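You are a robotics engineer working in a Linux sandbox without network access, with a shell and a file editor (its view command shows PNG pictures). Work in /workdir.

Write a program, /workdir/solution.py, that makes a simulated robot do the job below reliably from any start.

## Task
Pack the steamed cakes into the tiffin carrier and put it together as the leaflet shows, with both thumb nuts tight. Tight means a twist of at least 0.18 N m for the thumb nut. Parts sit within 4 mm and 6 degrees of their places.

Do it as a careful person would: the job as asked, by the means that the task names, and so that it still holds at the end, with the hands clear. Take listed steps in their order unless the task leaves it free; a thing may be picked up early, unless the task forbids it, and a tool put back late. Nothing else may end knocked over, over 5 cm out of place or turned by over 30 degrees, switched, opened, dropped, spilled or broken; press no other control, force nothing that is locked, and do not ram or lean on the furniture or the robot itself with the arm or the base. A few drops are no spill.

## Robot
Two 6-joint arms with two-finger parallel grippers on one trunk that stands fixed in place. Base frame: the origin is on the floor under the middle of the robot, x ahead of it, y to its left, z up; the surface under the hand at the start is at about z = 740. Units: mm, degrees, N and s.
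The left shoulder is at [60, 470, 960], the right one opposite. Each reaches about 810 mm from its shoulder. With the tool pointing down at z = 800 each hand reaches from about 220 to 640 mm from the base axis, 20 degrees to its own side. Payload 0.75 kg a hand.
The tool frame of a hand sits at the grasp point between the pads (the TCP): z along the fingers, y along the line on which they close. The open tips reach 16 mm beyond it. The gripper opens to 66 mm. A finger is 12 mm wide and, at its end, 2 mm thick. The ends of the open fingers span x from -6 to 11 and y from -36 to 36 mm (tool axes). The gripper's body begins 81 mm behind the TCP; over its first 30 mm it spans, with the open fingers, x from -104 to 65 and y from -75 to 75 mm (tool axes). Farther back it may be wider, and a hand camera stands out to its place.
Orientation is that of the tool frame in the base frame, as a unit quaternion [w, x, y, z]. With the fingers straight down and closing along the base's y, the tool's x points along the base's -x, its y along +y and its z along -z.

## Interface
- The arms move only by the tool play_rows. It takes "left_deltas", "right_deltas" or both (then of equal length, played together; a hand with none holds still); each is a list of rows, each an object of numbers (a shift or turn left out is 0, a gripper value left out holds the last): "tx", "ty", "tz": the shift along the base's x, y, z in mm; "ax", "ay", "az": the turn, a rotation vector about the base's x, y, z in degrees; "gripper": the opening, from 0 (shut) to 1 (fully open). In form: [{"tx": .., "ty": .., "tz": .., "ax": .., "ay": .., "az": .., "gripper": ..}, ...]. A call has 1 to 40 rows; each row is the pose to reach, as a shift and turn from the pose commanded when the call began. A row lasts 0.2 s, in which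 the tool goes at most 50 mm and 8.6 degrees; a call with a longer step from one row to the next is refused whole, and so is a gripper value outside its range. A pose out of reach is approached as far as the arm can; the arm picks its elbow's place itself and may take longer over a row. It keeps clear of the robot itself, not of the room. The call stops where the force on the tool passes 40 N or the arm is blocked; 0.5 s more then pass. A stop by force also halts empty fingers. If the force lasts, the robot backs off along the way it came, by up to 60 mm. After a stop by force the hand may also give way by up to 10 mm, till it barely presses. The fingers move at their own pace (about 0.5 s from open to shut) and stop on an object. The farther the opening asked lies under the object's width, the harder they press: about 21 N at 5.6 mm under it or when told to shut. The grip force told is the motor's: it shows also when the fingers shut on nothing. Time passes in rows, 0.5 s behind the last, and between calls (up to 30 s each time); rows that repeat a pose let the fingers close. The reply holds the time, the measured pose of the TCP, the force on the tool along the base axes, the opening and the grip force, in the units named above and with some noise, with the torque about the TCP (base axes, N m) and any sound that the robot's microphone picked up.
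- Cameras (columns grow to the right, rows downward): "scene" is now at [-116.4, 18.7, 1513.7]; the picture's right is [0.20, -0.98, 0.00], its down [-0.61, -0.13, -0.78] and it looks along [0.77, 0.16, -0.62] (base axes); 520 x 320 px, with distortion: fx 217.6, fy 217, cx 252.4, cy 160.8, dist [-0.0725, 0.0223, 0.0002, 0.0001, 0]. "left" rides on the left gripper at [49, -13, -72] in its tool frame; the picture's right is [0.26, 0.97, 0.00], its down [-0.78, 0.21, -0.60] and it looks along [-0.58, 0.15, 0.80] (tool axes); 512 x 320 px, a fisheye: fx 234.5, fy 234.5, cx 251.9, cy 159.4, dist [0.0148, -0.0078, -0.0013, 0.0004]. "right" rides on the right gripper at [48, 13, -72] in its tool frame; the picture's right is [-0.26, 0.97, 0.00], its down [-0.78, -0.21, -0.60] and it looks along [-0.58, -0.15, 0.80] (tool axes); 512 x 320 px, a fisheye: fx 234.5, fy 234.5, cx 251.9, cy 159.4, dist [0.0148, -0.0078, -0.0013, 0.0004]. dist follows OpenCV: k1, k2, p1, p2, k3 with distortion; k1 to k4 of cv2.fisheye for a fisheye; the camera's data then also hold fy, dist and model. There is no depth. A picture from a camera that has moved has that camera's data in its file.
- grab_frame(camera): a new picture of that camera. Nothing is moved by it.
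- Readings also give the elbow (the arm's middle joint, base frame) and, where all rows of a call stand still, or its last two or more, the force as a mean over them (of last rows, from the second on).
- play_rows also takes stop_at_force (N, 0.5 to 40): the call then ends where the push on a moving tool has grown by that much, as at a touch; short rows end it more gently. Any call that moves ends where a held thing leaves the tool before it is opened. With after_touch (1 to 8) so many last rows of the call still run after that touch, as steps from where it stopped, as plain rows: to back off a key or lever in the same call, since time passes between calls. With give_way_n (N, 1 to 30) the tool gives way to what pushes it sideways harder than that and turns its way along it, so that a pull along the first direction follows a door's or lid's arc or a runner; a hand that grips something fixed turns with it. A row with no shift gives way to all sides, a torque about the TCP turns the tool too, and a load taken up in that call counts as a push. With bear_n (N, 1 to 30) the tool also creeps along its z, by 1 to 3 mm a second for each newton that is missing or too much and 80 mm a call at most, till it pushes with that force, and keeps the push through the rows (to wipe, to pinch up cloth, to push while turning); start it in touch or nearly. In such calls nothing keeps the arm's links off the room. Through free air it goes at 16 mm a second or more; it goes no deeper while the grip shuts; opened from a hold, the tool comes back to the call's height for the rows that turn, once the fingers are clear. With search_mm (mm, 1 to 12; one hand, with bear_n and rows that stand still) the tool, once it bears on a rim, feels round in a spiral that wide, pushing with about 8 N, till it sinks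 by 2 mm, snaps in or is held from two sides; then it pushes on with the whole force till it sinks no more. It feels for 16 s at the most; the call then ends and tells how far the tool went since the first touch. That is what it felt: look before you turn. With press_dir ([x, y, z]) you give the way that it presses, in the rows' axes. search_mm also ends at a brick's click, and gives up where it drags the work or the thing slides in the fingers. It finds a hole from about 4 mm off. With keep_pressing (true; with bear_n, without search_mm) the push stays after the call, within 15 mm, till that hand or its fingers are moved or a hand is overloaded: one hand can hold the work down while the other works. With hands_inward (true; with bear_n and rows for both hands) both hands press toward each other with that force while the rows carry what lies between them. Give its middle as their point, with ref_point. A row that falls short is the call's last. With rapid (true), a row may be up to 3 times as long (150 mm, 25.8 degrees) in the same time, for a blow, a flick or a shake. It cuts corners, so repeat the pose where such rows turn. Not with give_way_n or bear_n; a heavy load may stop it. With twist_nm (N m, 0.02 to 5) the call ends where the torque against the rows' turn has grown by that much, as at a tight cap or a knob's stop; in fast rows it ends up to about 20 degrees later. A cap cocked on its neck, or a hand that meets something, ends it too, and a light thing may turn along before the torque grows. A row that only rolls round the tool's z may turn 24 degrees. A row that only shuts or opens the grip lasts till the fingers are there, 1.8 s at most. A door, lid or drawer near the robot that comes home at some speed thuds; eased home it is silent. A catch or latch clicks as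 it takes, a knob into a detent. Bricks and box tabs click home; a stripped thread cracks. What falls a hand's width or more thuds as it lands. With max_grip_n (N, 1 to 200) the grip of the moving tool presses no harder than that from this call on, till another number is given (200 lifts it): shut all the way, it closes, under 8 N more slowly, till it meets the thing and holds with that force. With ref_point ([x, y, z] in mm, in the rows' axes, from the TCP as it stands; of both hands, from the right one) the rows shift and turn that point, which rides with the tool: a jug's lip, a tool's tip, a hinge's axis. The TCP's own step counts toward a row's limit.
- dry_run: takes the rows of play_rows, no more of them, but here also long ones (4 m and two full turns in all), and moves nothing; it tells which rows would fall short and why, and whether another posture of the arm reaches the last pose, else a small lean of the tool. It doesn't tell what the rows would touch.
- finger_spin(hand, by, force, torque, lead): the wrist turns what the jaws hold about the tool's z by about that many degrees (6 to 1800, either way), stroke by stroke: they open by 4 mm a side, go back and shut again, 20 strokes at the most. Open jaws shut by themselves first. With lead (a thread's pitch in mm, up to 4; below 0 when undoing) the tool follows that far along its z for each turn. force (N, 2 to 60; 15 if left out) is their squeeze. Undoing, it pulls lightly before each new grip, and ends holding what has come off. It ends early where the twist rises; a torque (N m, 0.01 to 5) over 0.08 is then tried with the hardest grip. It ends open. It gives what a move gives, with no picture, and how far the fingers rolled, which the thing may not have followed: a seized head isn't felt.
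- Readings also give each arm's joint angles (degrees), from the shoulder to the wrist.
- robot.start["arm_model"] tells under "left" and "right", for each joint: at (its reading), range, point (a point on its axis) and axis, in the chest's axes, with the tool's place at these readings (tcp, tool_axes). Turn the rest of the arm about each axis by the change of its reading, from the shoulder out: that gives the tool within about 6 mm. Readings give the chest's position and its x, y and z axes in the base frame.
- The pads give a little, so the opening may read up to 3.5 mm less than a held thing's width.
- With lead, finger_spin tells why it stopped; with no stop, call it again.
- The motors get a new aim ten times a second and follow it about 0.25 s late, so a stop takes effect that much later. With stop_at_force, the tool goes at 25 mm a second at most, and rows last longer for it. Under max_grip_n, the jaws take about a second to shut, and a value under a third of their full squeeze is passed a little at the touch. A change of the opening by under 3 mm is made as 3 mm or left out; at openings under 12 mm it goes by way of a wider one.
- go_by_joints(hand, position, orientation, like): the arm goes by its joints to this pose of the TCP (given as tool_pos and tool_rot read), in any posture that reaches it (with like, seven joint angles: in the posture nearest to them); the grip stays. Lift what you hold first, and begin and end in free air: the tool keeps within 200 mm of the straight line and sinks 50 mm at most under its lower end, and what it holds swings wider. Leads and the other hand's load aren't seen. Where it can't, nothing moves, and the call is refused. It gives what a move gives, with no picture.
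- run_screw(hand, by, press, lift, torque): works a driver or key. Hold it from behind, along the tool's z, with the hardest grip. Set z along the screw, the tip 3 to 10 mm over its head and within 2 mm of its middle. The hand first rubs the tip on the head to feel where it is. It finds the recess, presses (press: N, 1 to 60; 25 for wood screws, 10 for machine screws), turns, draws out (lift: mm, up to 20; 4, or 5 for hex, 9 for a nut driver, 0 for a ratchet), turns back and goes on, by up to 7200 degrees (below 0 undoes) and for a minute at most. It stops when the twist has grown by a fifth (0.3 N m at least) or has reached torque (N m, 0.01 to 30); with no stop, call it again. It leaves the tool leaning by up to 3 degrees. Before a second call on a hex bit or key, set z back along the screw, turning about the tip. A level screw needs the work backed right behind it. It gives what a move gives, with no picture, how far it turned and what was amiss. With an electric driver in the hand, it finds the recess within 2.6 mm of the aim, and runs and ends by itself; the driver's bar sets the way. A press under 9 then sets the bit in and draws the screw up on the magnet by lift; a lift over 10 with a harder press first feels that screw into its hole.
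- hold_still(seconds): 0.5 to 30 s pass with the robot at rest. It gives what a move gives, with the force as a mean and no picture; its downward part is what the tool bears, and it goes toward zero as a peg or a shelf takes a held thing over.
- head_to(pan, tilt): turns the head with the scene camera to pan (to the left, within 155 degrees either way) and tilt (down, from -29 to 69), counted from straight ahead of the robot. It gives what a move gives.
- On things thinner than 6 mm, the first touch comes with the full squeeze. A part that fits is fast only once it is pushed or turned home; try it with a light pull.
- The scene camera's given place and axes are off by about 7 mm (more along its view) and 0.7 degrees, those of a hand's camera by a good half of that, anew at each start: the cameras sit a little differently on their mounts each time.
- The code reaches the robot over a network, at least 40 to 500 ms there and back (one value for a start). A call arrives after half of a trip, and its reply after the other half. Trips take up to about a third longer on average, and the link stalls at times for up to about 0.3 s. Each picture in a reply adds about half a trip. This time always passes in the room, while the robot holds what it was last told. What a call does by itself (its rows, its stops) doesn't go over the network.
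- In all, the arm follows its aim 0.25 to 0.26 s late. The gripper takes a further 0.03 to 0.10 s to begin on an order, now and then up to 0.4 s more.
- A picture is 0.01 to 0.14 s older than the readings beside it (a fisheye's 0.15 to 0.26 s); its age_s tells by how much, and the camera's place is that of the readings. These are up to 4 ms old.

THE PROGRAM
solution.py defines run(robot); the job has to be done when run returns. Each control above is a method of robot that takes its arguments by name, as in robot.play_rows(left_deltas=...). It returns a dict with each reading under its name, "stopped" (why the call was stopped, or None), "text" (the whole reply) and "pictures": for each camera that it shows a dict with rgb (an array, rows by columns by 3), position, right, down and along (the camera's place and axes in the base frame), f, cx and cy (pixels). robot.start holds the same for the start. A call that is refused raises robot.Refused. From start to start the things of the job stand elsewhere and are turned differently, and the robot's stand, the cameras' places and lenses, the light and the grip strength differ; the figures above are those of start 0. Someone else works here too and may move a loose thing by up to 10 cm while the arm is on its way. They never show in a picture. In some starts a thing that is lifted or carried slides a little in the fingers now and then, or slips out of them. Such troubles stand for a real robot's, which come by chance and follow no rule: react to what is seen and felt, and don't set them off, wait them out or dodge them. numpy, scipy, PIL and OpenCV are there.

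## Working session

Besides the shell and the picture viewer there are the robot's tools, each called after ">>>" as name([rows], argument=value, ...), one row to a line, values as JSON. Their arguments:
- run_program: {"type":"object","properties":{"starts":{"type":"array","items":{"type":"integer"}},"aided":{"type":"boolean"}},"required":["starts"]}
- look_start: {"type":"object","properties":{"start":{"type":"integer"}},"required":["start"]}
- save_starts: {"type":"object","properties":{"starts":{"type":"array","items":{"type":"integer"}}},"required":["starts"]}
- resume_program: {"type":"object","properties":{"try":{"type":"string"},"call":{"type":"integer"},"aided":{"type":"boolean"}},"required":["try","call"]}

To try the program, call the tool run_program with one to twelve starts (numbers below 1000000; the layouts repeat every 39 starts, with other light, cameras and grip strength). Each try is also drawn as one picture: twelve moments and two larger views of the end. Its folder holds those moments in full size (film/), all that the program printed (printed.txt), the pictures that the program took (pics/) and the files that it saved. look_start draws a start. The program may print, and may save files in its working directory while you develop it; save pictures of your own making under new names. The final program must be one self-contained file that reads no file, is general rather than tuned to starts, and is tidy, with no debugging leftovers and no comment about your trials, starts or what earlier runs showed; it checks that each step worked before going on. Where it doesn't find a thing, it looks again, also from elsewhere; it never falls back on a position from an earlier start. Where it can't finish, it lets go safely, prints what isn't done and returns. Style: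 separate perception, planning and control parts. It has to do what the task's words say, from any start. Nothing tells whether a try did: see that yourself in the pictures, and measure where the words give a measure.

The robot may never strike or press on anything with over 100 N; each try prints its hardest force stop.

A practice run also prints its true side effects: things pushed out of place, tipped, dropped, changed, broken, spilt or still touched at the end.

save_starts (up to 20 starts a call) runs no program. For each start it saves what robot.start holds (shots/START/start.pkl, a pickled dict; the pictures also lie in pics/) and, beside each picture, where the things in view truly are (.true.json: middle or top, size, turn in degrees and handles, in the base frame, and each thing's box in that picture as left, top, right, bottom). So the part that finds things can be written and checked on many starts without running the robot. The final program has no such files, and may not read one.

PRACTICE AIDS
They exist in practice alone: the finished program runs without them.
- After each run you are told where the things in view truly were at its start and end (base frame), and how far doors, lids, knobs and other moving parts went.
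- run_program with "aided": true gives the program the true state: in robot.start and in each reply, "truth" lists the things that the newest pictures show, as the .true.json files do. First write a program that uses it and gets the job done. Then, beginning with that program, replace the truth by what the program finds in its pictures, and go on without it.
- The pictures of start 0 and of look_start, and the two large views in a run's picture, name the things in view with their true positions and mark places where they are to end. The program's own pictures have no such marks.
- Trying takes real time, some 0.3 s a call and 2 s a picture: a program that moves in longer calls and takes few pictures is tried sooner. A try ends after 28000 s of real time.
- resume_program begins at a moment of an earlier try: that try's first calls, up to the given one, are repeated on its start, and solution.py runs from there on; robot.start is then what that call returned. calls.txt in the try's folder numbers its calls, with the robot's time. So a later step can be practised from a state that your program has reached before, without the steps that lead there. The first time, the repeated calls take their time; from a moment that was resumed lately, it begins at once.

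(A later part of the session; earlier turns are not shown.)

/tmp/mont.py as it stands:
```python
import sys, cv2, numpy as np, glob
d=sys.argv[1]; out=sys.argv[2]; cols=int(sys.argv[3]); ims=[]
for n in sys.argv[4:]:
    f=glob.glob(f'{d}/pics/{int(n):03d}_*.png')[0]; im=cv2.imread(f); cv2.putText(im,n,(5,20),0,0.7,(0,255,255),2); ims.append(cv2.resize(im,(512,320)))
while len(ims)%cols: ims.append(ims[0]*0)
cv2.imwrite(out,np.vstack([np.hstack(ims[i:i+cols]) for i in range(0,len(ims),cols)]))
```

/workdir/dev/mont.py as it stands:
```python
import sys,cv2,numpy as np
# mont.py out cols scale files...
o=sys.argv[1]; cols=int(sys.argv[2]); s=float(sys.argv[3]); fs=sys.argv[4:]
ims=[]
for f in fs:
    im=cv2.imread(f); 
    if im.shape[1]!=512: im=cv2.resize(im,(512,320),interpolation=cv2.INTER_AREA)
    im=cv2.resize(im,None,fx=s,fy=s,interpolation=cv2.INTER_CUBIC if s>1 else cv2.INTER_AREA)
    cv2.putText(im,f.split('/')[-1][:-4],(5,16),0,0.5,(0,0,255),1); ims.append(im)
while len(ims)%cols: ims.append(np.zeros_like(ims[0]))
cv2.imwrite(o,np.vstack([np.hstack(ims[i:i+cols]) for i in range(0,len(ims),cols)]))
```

>>> run_program(starts=[1069,1070,1071,1072,1073,1074,1075,1076,1077,1078,1079,1080])

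```text
start 1069: the program ran to its end; ended at 1932 s after 807 calls; force stops 0; side effects: none; picture: runs/038_start1069/film.png
truly, at the start (base frame, mm): tiffin frame middle [600.0, 133.0, 842.0], turned -93.0 degrees; green tiffin pan middle [637.0, 350.0, 774.0], turned -93.0 degrees; green steamed cake middle [437.0, 533.0, 768.0], turned -169.0 degrees; green steamed cake middle [543.0, -268.0, 768.0], turned -32.0 degrees; yellow tiffin pan middle [612.0, -86.0, 774.0], turned -93.0 degrees; brown steamed cake middle [553.0, 515.0, 768.0], turned -109.0 degrees; brown steamed cake middle [629.0, -258.0, 768.0], turned 153.0 degrees; pink tiffin pan middle [496.0, 369.0, 774.0], turned -92.0 degrees; pink steamed cake middle [651.0, 541.0, 768.0], turned -179.0 degrees; pink steamed cake middle [474.0, -215.0, 768.0], turned 127.0 degrees; tiffin cover middle [455.0, -77.0, 760.0], turned -93.0 degrees; carrying handle middle [487.0, 140.0, 778.0], turned -93.0 degrees; thumb nut middle [371.0, 53.0, 751.0], turned 98.0 degrees; thumb nut middle [428.0, 105.0, 756.0], turned -93.0 degrees; prayer mat middle [570.0, -445.0, 742.0], its own corners [[392.0, -327.0, 741.0], [392.0, -566.0, 741.0], [749.0, -568.0, 741.0], [749.0, -321.0, 741.0]], 100% lying open; black work board middle [545.0, 136.0, 744.0], turned -93.0 degrees
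truly, at the end (base frame, mm): tiffin frame middle [578.0, 411.0, 842.0], turned -96.0 degrees; green tiffin pan middle [577.0, 411.0, 790.0], turned -96.0 degrees; yellow tiffin pan middle [577.0, 411.0, 840.0], turned -96.0 degrees; pink tiffin pan middle [577.0, 411.0, 890.0], turned -96.0 degrees; tiffin cover middle [577.0, 411.0, 926.0], turned -96.0 degrees; carrying handle middle [578.0, 411.0, 948.0], turned -97.0 degrees; thumb nut middle [570.0, 335.0, 931.0], turned 142.0 degrees; thumb nut middle [586.0, 487.0, 930.0], turned 161.0 degrees; prayer mat middle [570.0, -445.0, 742.0], its own corners [[392.0, -327.0, 741.0], [392.0, -566.0, 741.0], [749.0, -568.0, 741.0], [749.0, -321.0, 741.0]], 100% lying open
Trying again: the nut does not go down the rods.
The carrier is packed and put together, and both thumb nuts are tight.

start 1070: the program ran to its end; ended at 1467 s after 711 calls; force stops 0; side effects: none; picture: runs/038_start1070/film.png
truly, at the start (base frame, mm): tiffin frame middle [596.0, 150.0, 842.0], turned -89.0 degrees; green tiffin pan middle [617.0, 369.0, 774.0], turned -89.0 degrees; green steamed cake middle [406.0, 540.0, 768.0], turned 121.0 degrees; green steamed cake middle [630.0, -299.0, 760.0], turned -37.0 degrees; yellow tiffin pan middle [625.0, -67.0, 774.0], turned -89.0 degrees; brown steamed cake middle [480.0, 509.0, 768.0], turned -159.0 degrees; brown steamed cake middle [638.0, -196.0, 768.0], turned -155.0 degrees; pink tiffin pan middle [434.0, 373.0, 774.0], turned 160.0 degrees; pink steamed cake middle [660.0, 541.0, 768.0], turned -114.0 degrees; pink steamed cake middle [400.0, -194.0, 768.0], turned -170.0 degrees; tiffin cover middle [467.0, -70.0, 760.0], turned -89.0 degrees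; carrying handle middle [483.0, 148.0, 778.0], turned -89.0 degrees; thumb nut middle [403.0, 244.0, 756.0], turned 60.0 degrees; thumb nut middle [415.0, 81.0, 756.0], turned -120.0 degrees; black work board middle [541.0, 149.0, 744.0], turned -89.0 degrees
truly, at the end (base frame, mm): tiffin frame middle [501.0, 210.0, 842.0], turned -119.0 degrees; green tiffin pan middle [501.0, 211.0, 790.0], turned -119.0 degrees; yellow tiffin pan middle [502.0, 209.0, 840.0], turned -119.0 degrees; pink tiffin pan middle [502.0, 211.0, 890.0], turned -119.0 degrees; tiffin cover middle [503.0, 210.0, 926.0], turned -119.0 degrees; carrying handle middle [502.0, 211.0, 948.0], turned -119.0 degrees; thumb nut middle [538.0, 276.0, 930.0], turned 24.0 degrees; thumb nut middle [464.0, 144.0, 930.0], turned 125.0 degrees; prayer mat middle [570.0, -445.0, 742.0], its own corners [[392.0, -327.0, 741.0], [392.0, -566.0, 741.0], [749.0, -569.0, 741.0], [749.0, -321.0, 741.0]], 100% lying open
The carrier is packed and put together, and both thumb nuts are tight.

start 1071: the program ran to its end; ended at 1345 s after 720 calls; force stops 0; side effects: none; picture: runs/038_start1071/film.png
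truly, at the start (base frame, mm): tiffin frame middle [550.0, 85.0, 842.0], turned -90.0 degrees; green tiffin pan middle [575.0, 303.0, 774.0], turned -90.0 degrees; green steamed cake middle [370.0, 450.0, 768.0], turned 4.0 degrees; green steamed cake middle [472.0, -296.0, 768.0], turned 82.0 degrees; yellow tiffin pan middle [575.0, -133.0, 774.0], turned -90.0 degrees; brown steamed cake middle [486.0, 539.0, 760.0], turned -14.0 degrees; brown steamed cake middle [600.0, -280.0, 768.0], turned 41.0 degrees; pink tiffin pan middle [383.0, 307.0, 774.0], turned 92.0 degrees; pink steamed cake middle [591.0, 480.0, 768.0], turned 21.0 degrees; pink steamed cake middle [317.0, -271.0, 763.0], turned -10.0 degrees; tiffin cover middle [396.0, -109.0, 760.0], turned 16.0 degrees; carrying handle middle [437.0, 85.0, 778.0], turned -90.0 degrees; thumb nut middle [326.0, 135.0, 751.0], turned 63.0 degrees; thumb nut middle [347.0, 51.0, 756.0], turned -115.0 degrees; black work board middle [495.0, 85.0, 744.0], turned -90.0 degrees; prayer mat middle [520.0, -495.0, 742.0], its own corners [[342.0, -377.0, 741.0], [342.0, -616.0, 741.0], [699.0, -619.0, 741.0], [699.0, -371.0, 741.0]], 100% lying open
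truly, at the end (base frame, mm): tiffin frame middle [534.0, 331.0, 842.0], turned -91.0 degrees; green tiffin pan middle [534.0, 332.0, 790.0], turned -91.0 degrees; yellow tiffin pan middle [533.0, 332.0, 840.0], turned -91.0 degrees; pink tiffin pan middle [534.0, 331.0, 890.0], turned 89.0 degrees; tiffin cover middle [534.0, 331.0, 926.0], turned 89.0 degrees; carrying handle middle [534.0, 330.0, 948.0], turned -91.0 degrees; thumb nut middle [535.0, 407.0, 930.0], turned 83.0 degrees; thumb nut middle [533.0, 255.0, 930.0], turned -61.0 degrees; prayer mat middle [520.0, -495.0, 742.0], its own corners [[342.0, -377.0, 741.0], [342.0, -616.0, 741.0], [699.0, -619.0, 741.0], [699.0, -371.0, 741.0]], 100% lying open
The carrier is packed and put together, and both thumb nuts are tight.

start 1072: the program ran to its end; ended at 1497 s after 700 calls; force stops 0; side effects: none; picture: runs/038_start1072/film.png
truly, at the start (base frame, mm): tiffin frame middle [543.0, 204.0, 842.0], turned -104.0 degrees; green tiffin pan middle [591.0, 557.0, 774.0], turned -16.0 degrees; green steamed cake middle [326.0, 541.0, 768.0], turned 58.0 degrees; green steamed cake middle [432.0, -176.0, 768.0], turned 37.0 degrees; yellow tiffin pan middle [525.0, -33.0, 774.0], turned -90.0 degrees; brown steamed cake middle [445.0, 550.0, 768.0], turned -90.0 degrees; brown steamed cake middle [503.0, -219.0, 768.0], turned -172.0 degrees; pink tiffin pan middle [367.0, 403.0, 774.0], turned -90.0 degrees; pink steamed cake middle [382.0, 623.0, 763.0], turned 30.0 degrees; pink steamed cake middle [309.0, -190.0, 768.0], turned -174.0 degrees; tiffin cover middle [358.0, 2.0, 760.0], turned -4.0 degrees; carrying handle middle [387.0, 185.0, 778.0], turned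 -90.0 degrees; thumb nut middle [593.0, 392.0, 756.0], turned 179.0 degrees; thumb nut middle [295.0, 111.0, 756.0], turned -116.0 degrees; black work board middle [445.0, 185.0, 744.0], turned -90.0 degrees; prayer mat middle [470.0, -395.0, 742.0], its own corners [[292.0, -277.0, 741.0], [292.0, -516.0, 741.0], [649.0, -519.0, 741.0], [649.0, -271.0, 741.0]], 100% lying open
truly, at the end (base frame, mm): tiffin frame middle [509.0, 243.0, 842.0], turned -104.0 degrees; green tiffin pan middle [508.0, 241.0, 790.0], turned 77.0 degrees; yellow tiffin pan middle [508.0, 243.0, 840.0], turned -104.0 degrees; pink tiffin pan middle [509.0, 242.0, 890.0], turned 76.0 degrees; tiffin cover middle [509.0, 243.0, 926.0], turned 76.0 degrees; carrying handle middle [509.0, 244.0, 948.0], turned 76.0 degrees; thumb nut middle [491.0, 169.0, 931.0], turned -55.0 degrees; thumb nut middle [527.0, 317.0, 930.0], turned 5.0 degrees; prayer mat middle [470.0, -395.0, 742.0], its own corners [[292.0, -277.0, 741.0], [292.0, -516.0, 741.0], [649.0, -519.0, 741.0], [649.0, -271.0, 741.0]], 100% lying open; black work board middle [445.0, 185.0, 744.0], turned -90.0 degrees
Trying again: the green cake is not where it was.
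Trying again: the left arm was stopped: stopped in row 5 (left hand): the held thing left the tool; the commanded pose is now the measured one.
Trying again: the left arm was stopped: stopped in row 8 (left hand): the held thing left the tool; the commanded pose is now the measured one.
The carrier is packed and put together, and both thumb nuts are tight.

start 1073: the program ran to its end; ended at 1463 s after 678 calls; force stops 0; side effects: none; picture: runs/038_start1073/film.png
truly, at the start (base frame, mm): tiffin frame middle [581.0, 115.0, 842.0], turned 101.0 degrees; green tiffin pan middle [577.0, 338.0, 774.0], turned -92.0 degrees; green steamed cake middle [416.0, 490.0, 768.0], turned -92.0 degrees; green steamed cake middle [477.0, -268.0, 768.0], turned -179.0 degrees; yellow tiffin pan middle [565.0, -97.0, 774.0], turned -92.0 degrees; brown steamed cake middle [514.0, 499.0, 768.0], turned 177.0 degrees; brown steamed cake middle [578.0, -279.0, 768.0], turned -127.0 degrees; pink tiffin pan middle [419.0, 343.0, 774.0], turned -92.0 degrees; pink steamed cake middle [616.0, 501.0, 768.0], turned 138.0 degrees; pink steamed cake middle [384.0, -226.0, 768.0], turned -105.0 degrees; tiffin cover middle [407.0, -93.0, 760.0], turned -92.0 degrees; carrying handle middle [433.0, 124.0, 778.0], turned -92.0 degrees; thumb nut middle [372.0, 217.0, 756.0], turned 110.0 degrees; thumb nut middle [352.0, 58.0, 756.0], turned 145.0 degrees; black work board middle [491.0, 123.0, 744.0], turned -92.0 degrees; prayer mat middle [520.0, -445.0, 742.0], its own corners [[342.0, -327.0, 741.0], [342.0, -566.0, 741.0], [699.0, -568.0, 741.0], [699.0, -321.0, 741.0]], 100% lying open
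truly, at the end (base frame, mm): tiffin frame middle [562.0, 350.0, 842.0], turned 84.0 degrees; green tiffin pan middle [561.0, 351.0, 790.0], turned -96.0 degrees; yellow tiffin pan middle [561.0, 351.0, 840.0], turned -96.0 degrees; pink tiffin pan middle [563.0, 351.0, 890.0], turned -97.0 degrees; tiffin cover middle [563.0, 351.0, 926.0], turned -97.0 degrees; carrying handle middle [562.0, 351.0, 948.0], turned -97.0 degrees; thumb nut middle [571.0, 426.0, 930.0], turned -25.0 degrees; thumb nut middle [554.0, 275.0, 931.0], turned 131.0 degrees; prayer mat middle [520.0, -445.0, 742.0], its own corners [[342.0, -327.0, 741.0], [342.0, -566.0, 741.0], [699.0, -568.0, 741.0], [699.0, -321.0, 741.0]], 100% lying open
Trying again: the brown cake is not where it was.
The carrier is packed and put together, and both thumb nuts are tight.

start 1074: the program ran to its end; ended at 1331 s after 546 calls; force stops 0; side effects: rt nut1 on the floor; picture: runs/038_start1074/film.png
truly, at the start (base frame, mm): tiffin frame middle [549.0, 304.0, 842.0], turned -91.0 degrees; green tiffin pan middle [580.0, 522.0, 774.0], turned -91.0 degrees; green steamed cake middle [400.0, 707.0, 768.0], turned 64.0 degrees; green steamed cake middle [486.0, -59.0, 768.0], turned -91.0 degrees; yellow tiffin pan middle [569.0, 86.0, 774.0], turned -91.0 degrees; brown steamed cake middle [518.0, 713.0, 768.0], turned 54.0 degrees; brown steamed cake middle [569.0, -42.0, 768.0], turned -7.0 degrees; pink tiffin pan middle [373.0, 526.0, 774.0], turned 78.0 degrees; pink steamed cake middle [594.0, 701.0, 768.0], turned -41.0 degrees; pink steamed cake middle [344.0, -68.0, 768.0], turned -120.0 degrees; tiffin cover middle [388.0, 96.0, 760.0], turned -70.0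 degrees; carrying handle middle [436.0, 307.0, 778.0], turned -91.0 degrees; thumb nut middle [358.0, 371.0, 756.0], turned 95.0 degrees; thumb nut middle [379.0, 241.0, 756.0], turned 164.0 degrees; black work board middle [494.0, 306.0, 744.0], turned -91.0 degrees; prayer mat middle [520.0, -295.0, 742.0], its own corners [[342.0, -177.0, 741.0], [342.0, -416.0, 741.0], [699.0, -419.0, 741.0], [699.0, -171.0, 741.0]], 100% lying open
truly, at the end (base frame, mm): tiffin frame middle [543.0, 342.0, 842.0], turned -92.0 degrees; green tiffin pan middle [542.0, 343.0, 790.0], turned -92.0 degrees; yellow tiffin pan middle [543.0, 343.0, 840.0], turned -92.0 degrees; pink tiffin pan middle [542.0, 343.0, 890.0], turned -92.0 degrees; tiffin cover middle [543.0, 343.0, 926.0], turned 88.0 degrees; carrying handle middle [543.0, 341.0, 948.0], turned 88.0 degrees; thumb nut middle [545.0, 418.0, 930.0], turned 80.0 degrees; black work board middle [494.0, 306.0, 744.0], turned -91.0 degrees; prayer mat middle [520.0, -295.0, 742.0], its own corners [[342.0, -177.0, 741.0], [342.0, -416.0, 741.0], [699.0, -419.0, 741.0], [699.0, -171.0, 741.0]], 100% lying open
Trying again: the pink cake is not where it was.
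Trying again: the left arm was stopped: stopped in row 6 (left hand): the held thing left the tool; the commanded pose is now the measured one.
Stopped: a nut is nowhere to be seen. Not done: screw a thumb nut on; tighten the thumb nuts.

start 1075: the program ran to its end; ended at 1576 s after 778 calls; force stops 0; side effects: none; picture: runs/038_start1075/film.png
truly, at the start (base frame, mm): tiffin frame middle [601.0, 163.0, 842.0], turned -88.0 degrees; green tiffin pan middle [619.0, 382.0, 774.0], turned -88.0 degrees; green steamed cake middle [468.0, 559.0, 768.0], turned -117.0 degrees; green steamed cake middle [537.0, -215.0, 768.0], turned 21.0 degrees; yellow tiffin pan middle [632.0, -54.0, 774.0], turned -88.0 degrees; brown steamed cake middle [544.0, 553.0, 768.0], turned -45.0 degrees; brown steamed cake middle [641.0, -201.0, 768.0], turned -88.0 degrees; pink tiffin pan middle [432.0, 367.0, 774.0], turned 154.0 degrees; pink steamed cake middle [615.0, 561.0, 768.0], turned 23.0 degrees; pink steamed cake middle [421.0, -202.0, 768.0], turned -170.0 degrees; tiffin cover middle [472.0, -69.0, 760.0], turned -86.0 degrees; carrying handle middle [488.0, 160.0, 778.0], turned -88.0 degrees; thumb nut middle [415.0, 180.0, 756.0], turned -123.0 degrees; thumb nut middle [406.0, 87.0, 756.0], turned -39.0 degrees; black work board middle [546.0, 162.0, 744.0], turned -88.0 degrees
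truly, at the end (base frame, mm): tiffin frame middle [577.0, 400.0, 842.0], turned -90.0 degrees; green tiffin pan middle [576.0, 400.0, 790.0], turned -91.0 degrees; yellow tiffin pan middle [576.0, 400.0, 840.0], turned -90.0 degrees; pink tiffin pan middle [576.0, 399.0, 890.0], turned 89.0 degrees; tiffin cover middle [576.0, 399.0, 926.0], turned -91.0 degrees; carrying handle middle [576.0, 399.0, 948.0], turned -91.0 degrees; thumb nut middle [577.0, 476.0, 930.0], turned -26.0 degrees; thumb nut middle [576.0, 324.0, 930.0], turned -34.0 degrees; prayer mat middle [570.0, -445.0, 742.0], its own corners [[392.0, -327.0, 741.0], [392.0, -566.0, 741.0], [749.0, -569.0, 741.0], [749.0, -321.0, 741.0]], 100% lying open
Trying again: the brown cake does not sit right.
The carrier is packed and put together, and both thumb nuts are tight.

start 1076: the program ran to its end; ended at 1393 s after 722 calls; force stops 0; side effects: none; picture: runs/038_start1076/film.png
truly, at the start (base frame, mm): tiffin frame middle [550.0, 85.0, 842.0], turned -90.0 degrees; green tiffin pan middle [575.0, 303.0, 774.0], turned -90.0 degrees; green steamed cake middle [372.0, 492.0, 768.0], turned 82.0 degrees; green steamed cake middle [495.0, -280.0, 768.0], turned -90.0 degrees; yellow tiffin pan middle [575.0, -133.0, 774.0], turned -90.0 degrees; brown steamed cake middle [625.0, 533.0, 761.0], turned -55.0 degrees; brown steamed cake middle [582.0, -332.0, 768.0], turned 170.0 degrees; pink tiffin pan middle [362.0, 303.0, 774.0], turned 58.0 degrees; pink steamed cake middle [528.0, 519.0, 764.0], turned -100.0 degrees; pink steamed cake middle [437.0, -282.0, 768.0], turned -90.0 degrees; tiffin cover middle [417.0, -133.0, 760.0], turned -90.0 degrees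; carrying handle middle [437.0, 85.0, 778.0], turned -90.0 degrees; thumb nut middle [351.0, 148.0, 756.0], turned 128.0 degrees; thumb nut middle [357.0, 34.0, 756.0], turned -9.0 degrees; black work board middle [495.0, 85.0, 744.0], turned -90.0 degrees; prayer mat middle [520.0, -495.0, 742.0], its own corners [[342.0, -377.0, 741.0], [342.0, -616.0, 741.0], [699.0, -619.0, 741.0], [699.0, -371.0, 741.0]], 100% lying open
truly, at the end (base frame, mm): tiffin frame middle [537.0, 309.0, 842.0], turned -92.0 degrees; green tiffin pan middle [537.0, 310.0, 790.0], turned -92.0 degrees; yellow tiffin pan middle [538.0, 310.0, 840.0], turned -92.0 degrees; pink tiffin pan middle [537.0, 308.0, 890.0], turned 87.0 degrees; tiffin cover middle [537.0, 309.0, 926.0], turned -93.0 degrees; carrying handle middle [537.0, 307.0, 948.0], turned -92.0 degrees; thumb nut middle [540.0, 385.0, 930.0], turned 125.0 degrees; thumb nut middle [534.0, 233.0, 930.0], turned 124.0 degrees; prayer mat middle [520.0, -495.0, 742.0], its own corners [[342.0, -377.0, 741.0], [342.0, -616.0, 741.0], [699.0, -619.0, 741.0], [699.0, -371.0, 741.0]], 100% lying open
The carrier is packed and put together, and both thumb nuts are tight.

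start 1077: the program ran to its end; ended at 1477 s after 698 calls; force stops 0; side effects: none; picture: runs/038_start1077/film.png
truly, at the start (base frame, mm): tiffin frame middle [600.0, 235.0, 842.0], turned -90.0 degrees; green tiffin pan middle [625.0, 453.0, 774.0], turned -90.0 degrees; green steamed cake middle [423.0, 601.0, 768.0], turned -179.0 degrees; green steamed cake middle [543.0, -159.0, 768.0], turned -169.0 degrees; yellow tiffin pan middle [625.0, 17.0, 774.0], turned -90.0 degrees; brown steamed cake middle [545.0, 600.0, 768.0], turned -90.0 degrees; brown steamed cake middle [650.0, -182.0, 768.0], turned -74.0 degrees; pink tiffin pan middle [467.0, 453.0, 774.0], turned -90.0 degrees; pink steamed cake middle [674.0, 633.0, 768.0], turned -123.0 degrees; pink steamed cake middle [460.0, -130.0, 768.0], turned -90.0 degrees; tiffin cover middle [467.0, 17.0, 760.0], turned -90.0 degrees; carrying handle middle [488.0, 206.0, 778.0], turned -87.0 degrees; thumb nut middle [370.0, 239.0, 752.0], turned 95.0 degrees; thumb nut middle [415.0, 185.0, 756.0], turned -127.0 degrees; prayer mat middle [570.0, -345.0, 742.0], its own corners [[392.0, -227.0, 741.0], [392.0, -466.0, 741.0], [749.0, -469.0, 741.0], [749.0, -221.0, 741.0]], 100% lying open; black work board middle [545.0, 235.0, 744.0], turned -90.0 degrees
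truly, at the end (base frame, mm): tiffin frame middle [517.0, 252.0, 842.0], turned -92.0 degrees; green tiffin pan middle [517.0, 251.0, 790.0], turned -92.0 degrees; yellow tiffin pan middle [516.0, 252.0, 840.0], turned -91.0 degrees; pink tiffin pan middle [516.0, 252.0, 890.0], turned 88.0 degrees; tiffin cover middle [516.0, 252.0, 926.0], turned -92.0 degrees; carrying handle middle [517.0, 252.0, 948.0], turned -93.0 degrees; thumb nut middle [519.0, 328.0, 930.0], turned -153.0 degrees; thumb nut middle [514.0, 176.0, 931.0], turned 31.0 degrees; prayer mat middle [570.0, -345.0, 742.0], its own corners [[392.0, -227.0, 741.0], [392.0, -466.0, 741.0], [749.0, -469.0, 741.0], [749.0, -221.0, 741.0]], 100% lying open; black work board middle [545.0, 235.0, 744.0], turned -90.0 degrees
The carrier is packed and put together, and both thumb nuts are tight.

start 1078: the program ran to its end; ended at 1537 s after 763 calls; force stops 0; side effects: none; picture: runs/038_start1078/film.png
truly, at the start (base frame, mm): tiffin frame middle [600.0, 187.0, 842.0], turned -89.0 degrees; green tiffin pan middle [655.0, 426.0, 774.0], turned -94.0 degrees; green steamed cake middle [432.0, 623.0, 763.0], turned -90.0 degrees; green steamed cake middle [554.0, -163.0, 768.0], turned -131.0 degrees; yellow tiffin pan middle [627.0, -31.0, 774.0], turned -89.0 degrees; brown steamed cake middle [426.0, 551.0, 768.0], turned -167.0 degrees; brown steamed cake middle [634.0, -178.0, 768.0], turned -89.0 degrees; pink tiffin pan middle [466.0, 391.0, 774.0], turned 27.0 degrees; pink steamed cake middle [589.0, 579.0, 768.0], turned 151.0 degrees; pink steamed cake middle [464.0, -180.0, 768.0], turned -89.0 degrees; tiffin cover middle [469.0, -33.0, 760.0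], turned -89.0 degrees; carrying handle middle [487.0, 185.0, 778.0], turned -89.0 degrees; thumb nut middle [419.0, 207.0, 756.0], turned 68.0 degrees; thumb nut middle [436.0, 122.0, 756.0], turned -57.0 degrees; black work board middle [545.0, 186.0, 744.0], turned -89.0 degrees; prayer mat middle [570.0, -395.0, 742.0], its own corners [[392.0, -277.0, 741.0], [392.0, -516.0, 741.0], [749.0, -518.0, 741.0], [749.0, -271.0, 741.0]], 100% lying open
truly, at the end (base frame, mm): tiffin frame middle [469.0, 215.0, 842.0], turned -87.0 degrees; green tiffin pan middle [468.0, 215.0, 790.0], turned -88.0 degrees; yellow tiffin pan middle [469.0, 214.0, 840.0], turned -88.0 degrees; pink tiffin pan middle [469.0, 214.0, 890.0], turned 92.0 degrees; tiffin cover middle [468.0, 214.0, 926.0], turned -88.0 degrees; carrying handle middle [468.0, 214.0, 948.0], turned -88.0 degrees; thumb nut middle [473.0, 139.0, 930.0], turned -94.0 degrees; thumb nut middle [466.0, 291.0, 930.0], turned 44.0 degrees; prayer mat middle [570.0, -395.0, 742.0], its own corners [[392.0, -277.0, 741.0], [392.0, -516.0, 741.0], [749.0, -518.0, 741.0], [749.0, -271.0, 741.0]], 100% lying open
Trying again: the left arm was stopped: stopped in row 9 (left hand): the held thing left the tool; the commanded pose is now the measured one.
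Trying again: the left arm was stopped: stopped in row 5 (left hand): the held thing left the tool; the commanded pose is now the measured one.
The carrier is packed and put together, and both thumb nuts are tight.

start 1079: the program ran to its end; ended at 1298 s after 697 calls; force stops 0; side effects: none; picture: runs/038_start1079/film.png
truly, at the start (base frame, mm): tiffin frame middle [559.0, 139.0, 842.0], turned -91.0 degrees; green tiffin pan middle [586.0, 357.0, 774.0], turned -91.0 degrees; green steamed cake middle [385.0, 493.0, 768.0], turned 174.0 degrees; green steamed cake middle [500.0, -225.0, 768.0], turned -91.0 degrees; yellow tiffin pan middle [582.0, -79.0, 774.0], turned -91.0 degrees; brown steamed cake middle [505.0, 590.0, 761.0], turned 31.0 degrees; brown steamed cake middle [571.0, -263.0, 768.0], turned -112.0 degrees; pink tiffin pan middle [411.0, 356.0, 774.0], turned -168.0 degrees; pink steamed cake middle [515.0, 486.0, 768.0], turned -177.0 degrees; pink steamed cake middle [324.0, -222.0, 764.0], turned -75.0 degrees; tiffin cover middle [424.0, -77.0, 760.0], turned -91.0 degrees; carrying handle middle [446.0, 140.0, 778.0], turned -91.0 degrees; thumb nut middle [359.0, 184.0, 756.0], turned -150.0 degrees; thumb nut middle [363.0, 69.0, 756.0], turned -91.0 degrees; black work board middle [504.0, 140.0, 744.0], turned -91.0 degrees
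truly, at the end (base frame, mm): tiffin frame middle [573.0, 328.0, 842.0], turned -105.0 degrees; green tiffin pan middle [572.0, 330.0, 790.0], turned -105.0 degrees; yellow tiffin pan middle [574.0, 329.0, 840.0], turned -105.0 degrees; pink tiffin pan middle [573.0, 328.0, 890.0], turned 75.0 degrees; tiffin cover middle [573.0, 328.0, 926.0], turned -105.0 degrees; carrying handle middle [572.0, 329.0, 948.0], turned 74.0 degrees; thumb nut middle [592.0, 402.0, 930.0], turned -129.0 degrees; thumb nut middle [553.0, 255.0, 931.0], turned -148.0 degrees; prayer mat middle [520.0, -445.0, 742.0], its own corners [[342.0, -327.0, 741.0], [342.0, -566.0, 741.0], [699.0, -569.0, 741.0], [699.0, -321.0, 741.0]], 100% lying open
Trying again: the right arm was stopped: stopped in row 4 (right hand): the held thing left the tool; the commanded pose is now the measured one.
The carrier is packed and put together, and both thumb nuts are tight.

start 1080: the program ran to its end; ended at 1709 s after 723 calls; force stops 0; side effects: none; picture: runs/038_start1080/film.png
truly, at the start (base frame, mm): tiffin frame middle [500.0, 135.0, 842.0], turned -90.0 degrees; green tiffin pan middle [582.0, 528.0, 774.0], turned 97.0 degrees; green steamed cake middle [322.0, 505.0, 768.0], turned -30.0 degrees; green steamed cake middle [445.0, -230.0, 768.0], turned -90.0 degrees; yellow tiffin pan middle [525.0, -83.0, 774.0], turned -90.0 degrees; brown steamed cake middle [437.0, 474.0, 768.0], turned 177.0 degrees; brown steamed cake middle [514.0, -283.0, 768.0], turned 45.0 degrees; pink tiffin pan middle [367.0, 353.0, 774.0], turned -90.0 degrees; pink steamed cake middle [451.0, 588.0, 760.0], turned 170.0 degrees; pink steamed cake middle [290.0,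 -234.0, 768.0], turned -167.0 degrees; tiffin cover middle [367.0, -83.0, 760.0], turned -90.0 degrees; carrying handle middle [387.0, 135.0, 778.0], turned -90.0 degrees; thumb nut middle [302.0, 188.0, 756.0], turned -50.0 degrees; thumb nut middle [313.0, 102.0, 756.0], turned -8.0 degrees; black work board middle [445.0, 135.0, 744.0], turned -90.0 degrees; prayer mat middle [470.0, -445.0, 742.0], its own corners [[292.0, -327.0, 741.0], [292.0, -566.0, 741.0], [649.0, -569.0, 741.0], [649.0, -321.0, 741.0]], 100% lying open
truly, at the end (base frame, mm): tiffin frame middle [521.0, 308.0, 842.0], turned -90.0 degrees; green tiffin pan middle [521.0, 309.0, 790.0], turned 90.0 degrees; yellow tiffin pan middle [521.0, 307.0, 840.0], turned -90.0 degrees; pink tiffin pan middle [520.0, 308.0, 890.0], turned 90.0 degrees; tiffin cover middle [520.0, 308.0, 926.0], turned -90.0 degrees; carrying handle middle [521.0, 307.0, 948.0], turned -91.0 degrees; thumb nut middle [521.0, 384.0, 930.0], turned -38.0 degrees; thumb nut middle [522.0, 232.0, 930.0], turned 88.0 degrees; prayer mat middle [470.0, -445.0, 742.0], its own corners [[292.0, -327.0, 741.0], [292.0, -566.0, 741.0], [649.0, -569.0, 741.0], [649.0, -321.0, 741.0]], 100% lying open
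Trying again: the left arm was stopped: stopped in row 8 (left hand): the held thing left the tool; the commanded pose is now the measured one.
Trying again: the pink cake is not where it was.
The carrier is packed and put together, and both thumb nuts are tight.
```

```bash
cd /workdir; cmp solution.py runs/038_start1074/solution.py && echo same; R=runs/038_start; (timeout 120 python3 dev/cakes.py v/c1.png ${R}1069 ${R}1070 ${R}1071 ${R}1072 ${R}1073 ${R}1074 | tail -3) & (timeout 120 python3 dev/cakes.py v/c2.png ${R}1075 ${R}1076 ${R}1077 ${R}1078 ${R}1079 ${R}1080 | tail -3); wait; cat dev/cakes.py; grep -n "left the tool" -B8 -A8 ${R}1074/calls.txt | cut -c1-220 | tail -40
```

```text
same
runs/038_start1072 [(84, 893), (117, 894), (183, 933), (220, 913), (279, 990), (316, 996)]
runs/038_start1073 [(98, 904), (140, 889), (209, 930), (245, 937), (292, 999), (327, 988)]
runs/038_start1074 [(108, 892), (148, 896), (210, 938), (245, 914), (312, 988), (344, 988)]
runs/038_start1078 [(169, 893), (211, 892), (312, 938), (347, 917), (393, 992), (430, 996)]
runs/038_start1079 [(88, 899), (127, 890), (215, 932), (251, 915), (296, 986), (336, 1001)]
runs/038_start1080 [(126, 899), (177, 890), (238, 936), (273, 936), (345, 990), (381, 991)]
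# finds, in a run's own pictures, the look at each pan after its second cake was let go
import sys,glob,json,cv2,numpy as np
def second(im,k):
    h,s,v=cv2.split(cv2.cvtColor(cv2.GaussianBlur(im,(0,0),1.5),cv2.COLOR_BGR2HSV).astype(int))
    m=[(h>35)&(h<60)&(s>70)&(v>110),(h>3)&(h<18)&(s>70)&(s<150)&(v>60)&(v<150),((h>155)|(h<2))&(s>35)&(s<130)&(v>150)][k]
    return cv2.morphologyEx(m.astype(np.uint8),cv2.MORPH_OPEN,np.ones((15,15))).sum()
rows=[]
for d in sys.argv[2:]:
    fs=sorted(glob.glob(d+'/pics/*_left.png'),key=lambda f:int(f.split('/')[-1].split('_')[0])); J=[json.load(open(f[:-4]+'.json')) for f in fs]
    P=np.array([j['position'] for j in J]); n=[int(f.split('/')[-1].split('_')[0]) for f in fs]
    # a cake's fit: three looks straight above one another, going down, then one more after the release
    hits=[i+3 for i in range(len(fs)-3) if np.linalg.norm(P[i+2,:2]-P[i+1,:2])<8 and 2<P[i,2]-P[i+1,2]<20 and 34<P[i+1,2]-P[i+2,2]<50
          and np.linalg.norm(P[i+3,:2]-P[i+2,:2])<8 and 20<P[i+3,2]-P[i+2,2]<38]
    row=[]
    for k in range(3):
        c=[i for i in hits if np.argmin([abs(P[i-1,2]-z) for z in (888,930,985)])==k and P[i-1,2]<1005 and second(cv2.imread(fs[i]),k)>800]
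        im=cv2.imread(fs[c[-1]]) if c else np.zeros((320,512,3),np.uint8)
        im=cv2.resize(im,(400,250)); cv2.putText(im,f"{d[-4:]} #{n[c[-1]] if c else '-'} of {len(c)}",(5,20),0,0.6,(0,255,255),2); row.append(im)
    print(d,[(n[i],round(P[i-1,2])) for i in hits]); rows.append(np.hstack(row))
cv2.imwrite(sys.argv[1],np.vstack(rows))
```

View /workdir/runs/038_start1074/film.png

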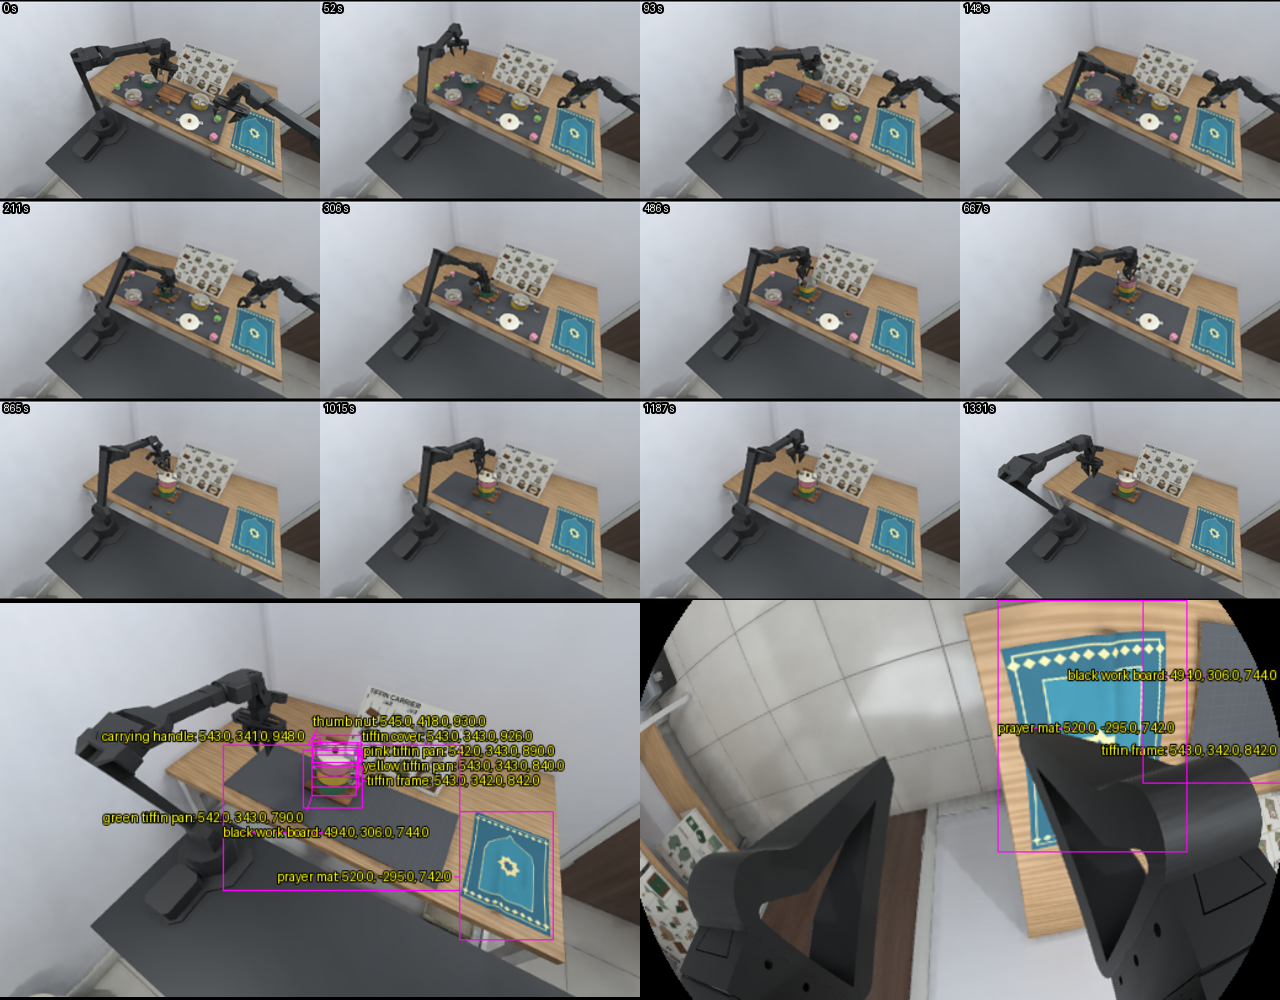

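View /workdir/v/c1.png

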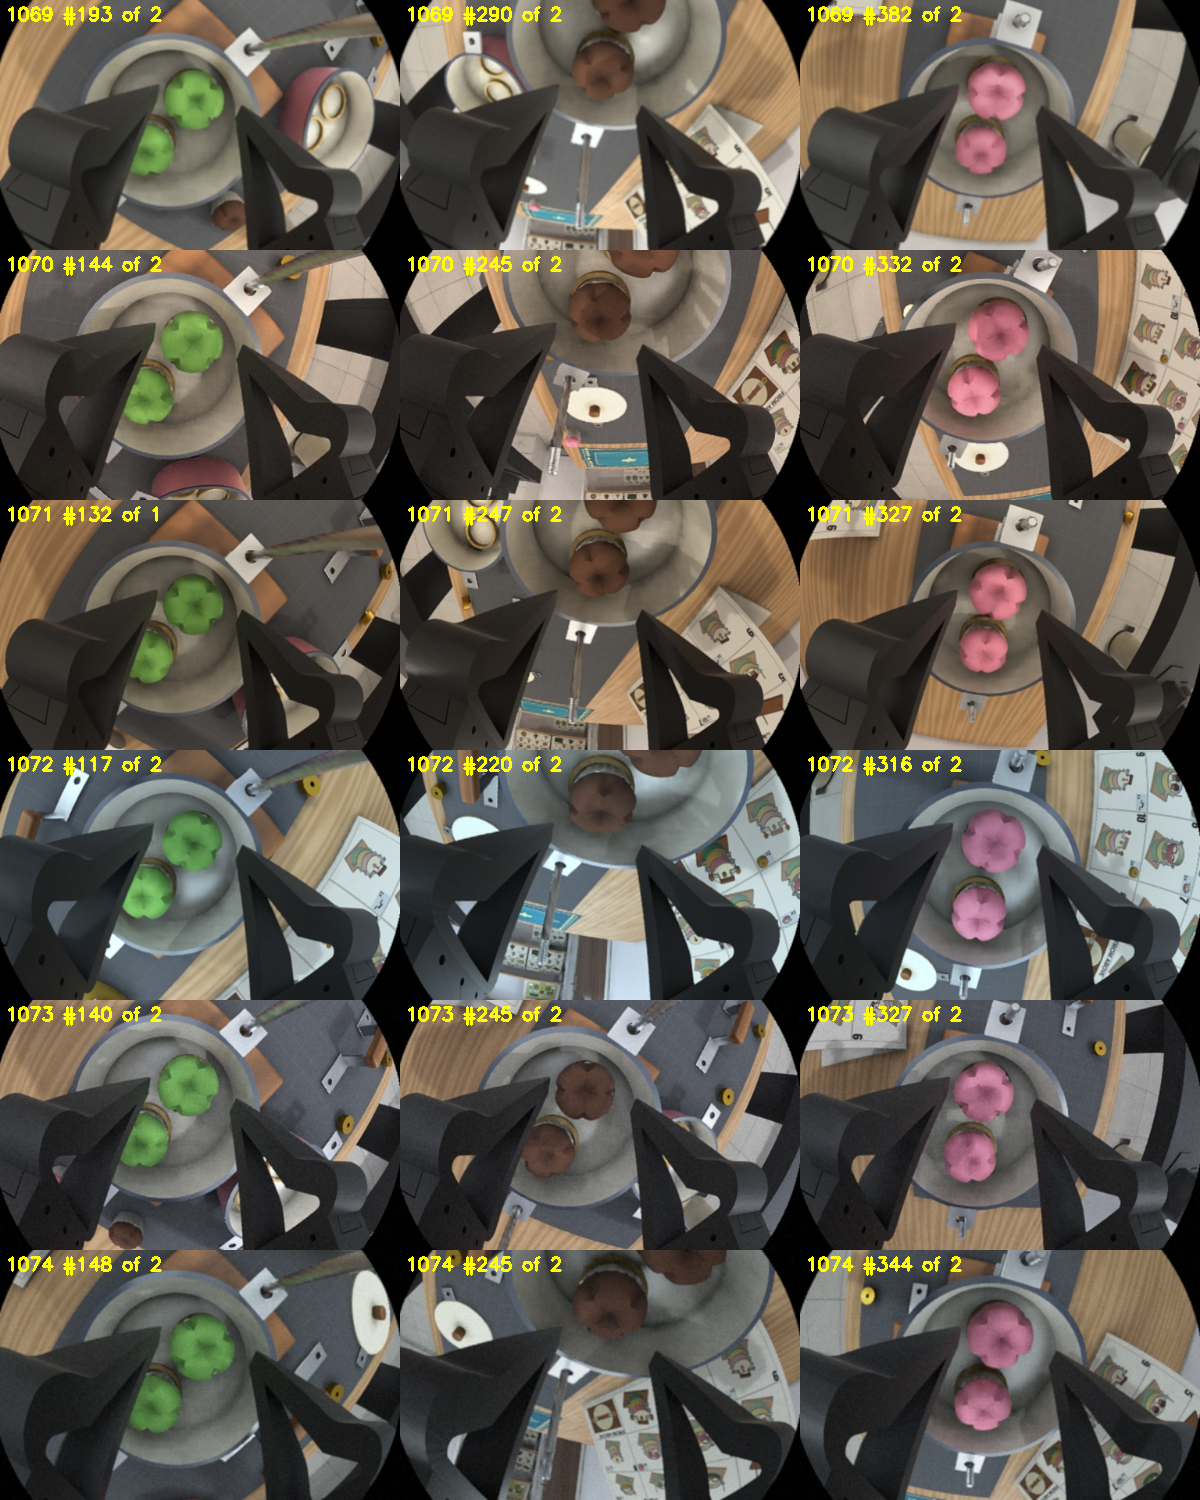

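View /workdir/v/c2.png

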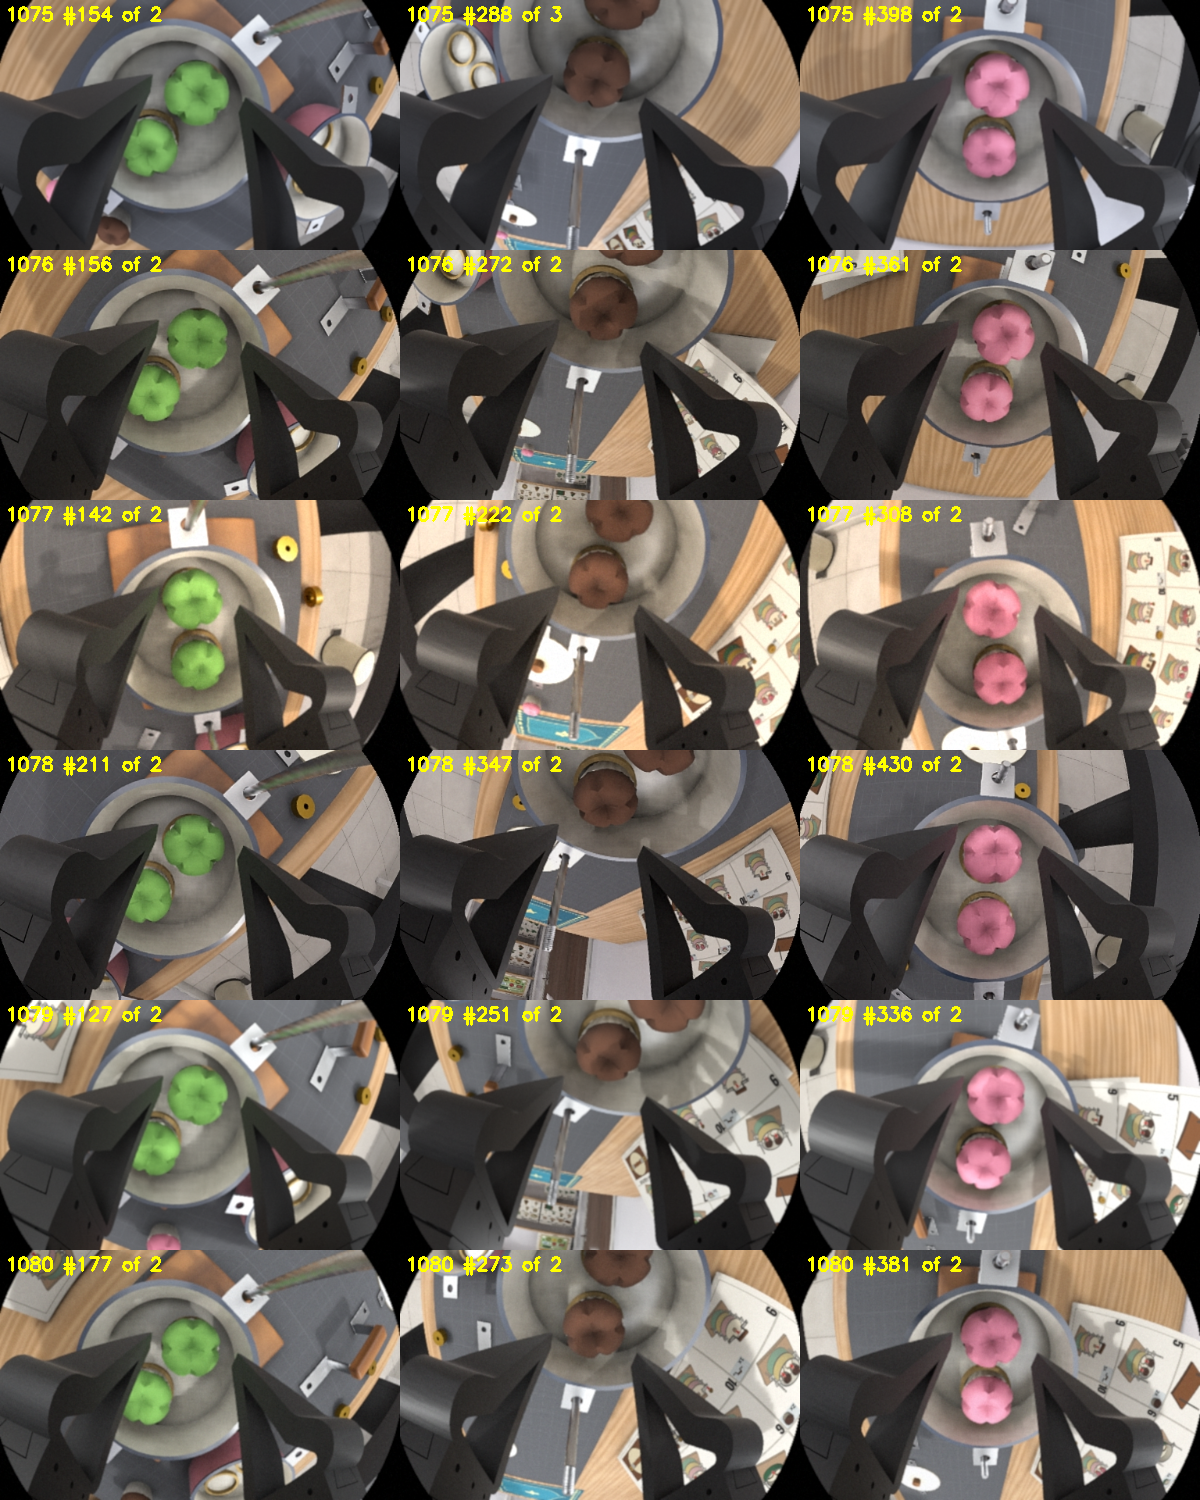

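```bash
cd /workdir; R=runs/038_start; head -3 ${R}1074/calls.txt | cut -c1-200; tail -75 ${R}1074/calls.txt | cut -c1-150 | head -30; for s in 1069 1070 1071 1072 1073 1075 1076 1077 1078 1079 1080; do echo $s $(grep -c -i "torque\|twist" ${R}$s/calls.txt); done
```

```text
1 14.3 s play_rows
2 16.9 s play_rows
3 17.4 s grab_frame
472 1136.9 s play_rows
473 1139.1 s play_rows
474 1139.6 s grab_frame
475 1143.0 s play_rows
476 1144.4 s play_rows
477 1146.0 s play_rows
478 1148.7 s play_rows
479 1149.2 s grab_frame
480 1153.7 s play_rows
481 1154.1 s grab_frame
482 1157.2 s play_rows
483 1157.7 s grab_frame
484 1161.2 s play_rows
485 1161.7 s grab_frame
486 1165.4 s play_rows
487 1165.9 s grab_frame
488 1170.1 s play_rows
489 1170.5 s grab_frame
490 1175.2 s play_rows
491 1175.7 s grab_frame
492 1181.0 s play_rows
493 1181.5 s grab_frame
494 1187.2 s play_rows
495 1187.6 s grab_frame
496 1192.7 s play_rows
497 1193.2 s grab_frame
498 1199.3 s play_rows
499 1199.9 s grab_frame
500 1205.1 s play_rows
501 1205.7 s grab_frame
1069 0
1070 0
1071 0
1072 0
1073 0
1075 0
1076 0
1077 0
1078 0
1079 0
1080 0
```

```bash
cd /workdir; ls runs/038_start1074/pics/*.png | xargs -n1 basename | sort -n | sed -n '/^46[0-9]/,/^487/p' | tr '\n' ' '; python3 /tmp/mont.py runs/038_start1074 v/m.png 3 $(ls runs/038_start1074/pics/*.png | xargs -n1 basename | cut -d_ -f1 | sort -n | awk '$1>=468 && $1<=487' | tail -6); echo; grep -n -i "start [0-9]\|trial\|earlier run\|truth\|open(\|imwrite\|pickle\|sleep" solution.py; head -24 solution.py; cmp solution.py runs/038_start1080/solution.py && echo unchanged
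```

```text
"""Packs six steamed cakes into a tiffin carrier and assembles it as its leaflet shows.

Units are mm, degrees, N and s; a pose is a 4 x 4 matrix in the robot's base frame.
The parts, in order: geometry, shapes, perception, planning, control, the job.
"""
import contextlib
import functools
import itertools
from collections import namedtuple

import cv2
import numpy as np
from scipy.spatial import ConvexHull, cKDTree
from scipy.spatial.transform import Rotation

# ======================================================================================
# Geometry
# ======================================================================================

UP = np.array([0.0, 0.0, 1.0])
norm = np.linalg.norm


def unit(v):
unchanged
```

View /workdir/v/m.png

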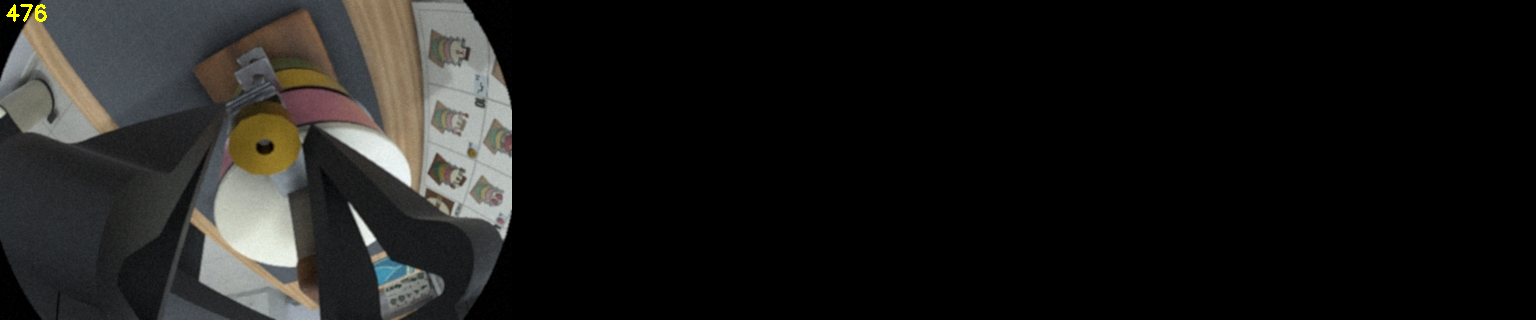

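```bash
cd /workdir; ls runs/038_start1074/pics/*.png | xargs -n1 basename | sort -n | tail -42 | tr '\n' ' '; python3 /tmp/mont.py runs/038_start1074 v/m.png 3 $(ls runs/038_start1074/pics/*.png | xargs -n1 basename | cut -d_ -f1 | sort -n | awk '$1>=477' | head -9)
```

```text
402_left.png 408_left.png 410_left.png 432_left.png 454_left.png 476_left.png 498_left.png 519_left.png 524_left.png 528_left.png 533_left.png 535_left.png 537_left.png 539_left.png 541_left.png 543_left.png 545_left.png 547_left.png 550_left.png 552_left.png 554_left.png 556_right.png 558_left.png 560_right.png 562_left.png 564_left.png 566_left.png 568_left.png 570_left.png 572_left.png 575_left.png 578_left.png 580_left.png 582_right.png 584_left.png 587_left.png 589_left.png 591_right.png 593_left.png 595_right.png 597_left.png 600_left.png 
```

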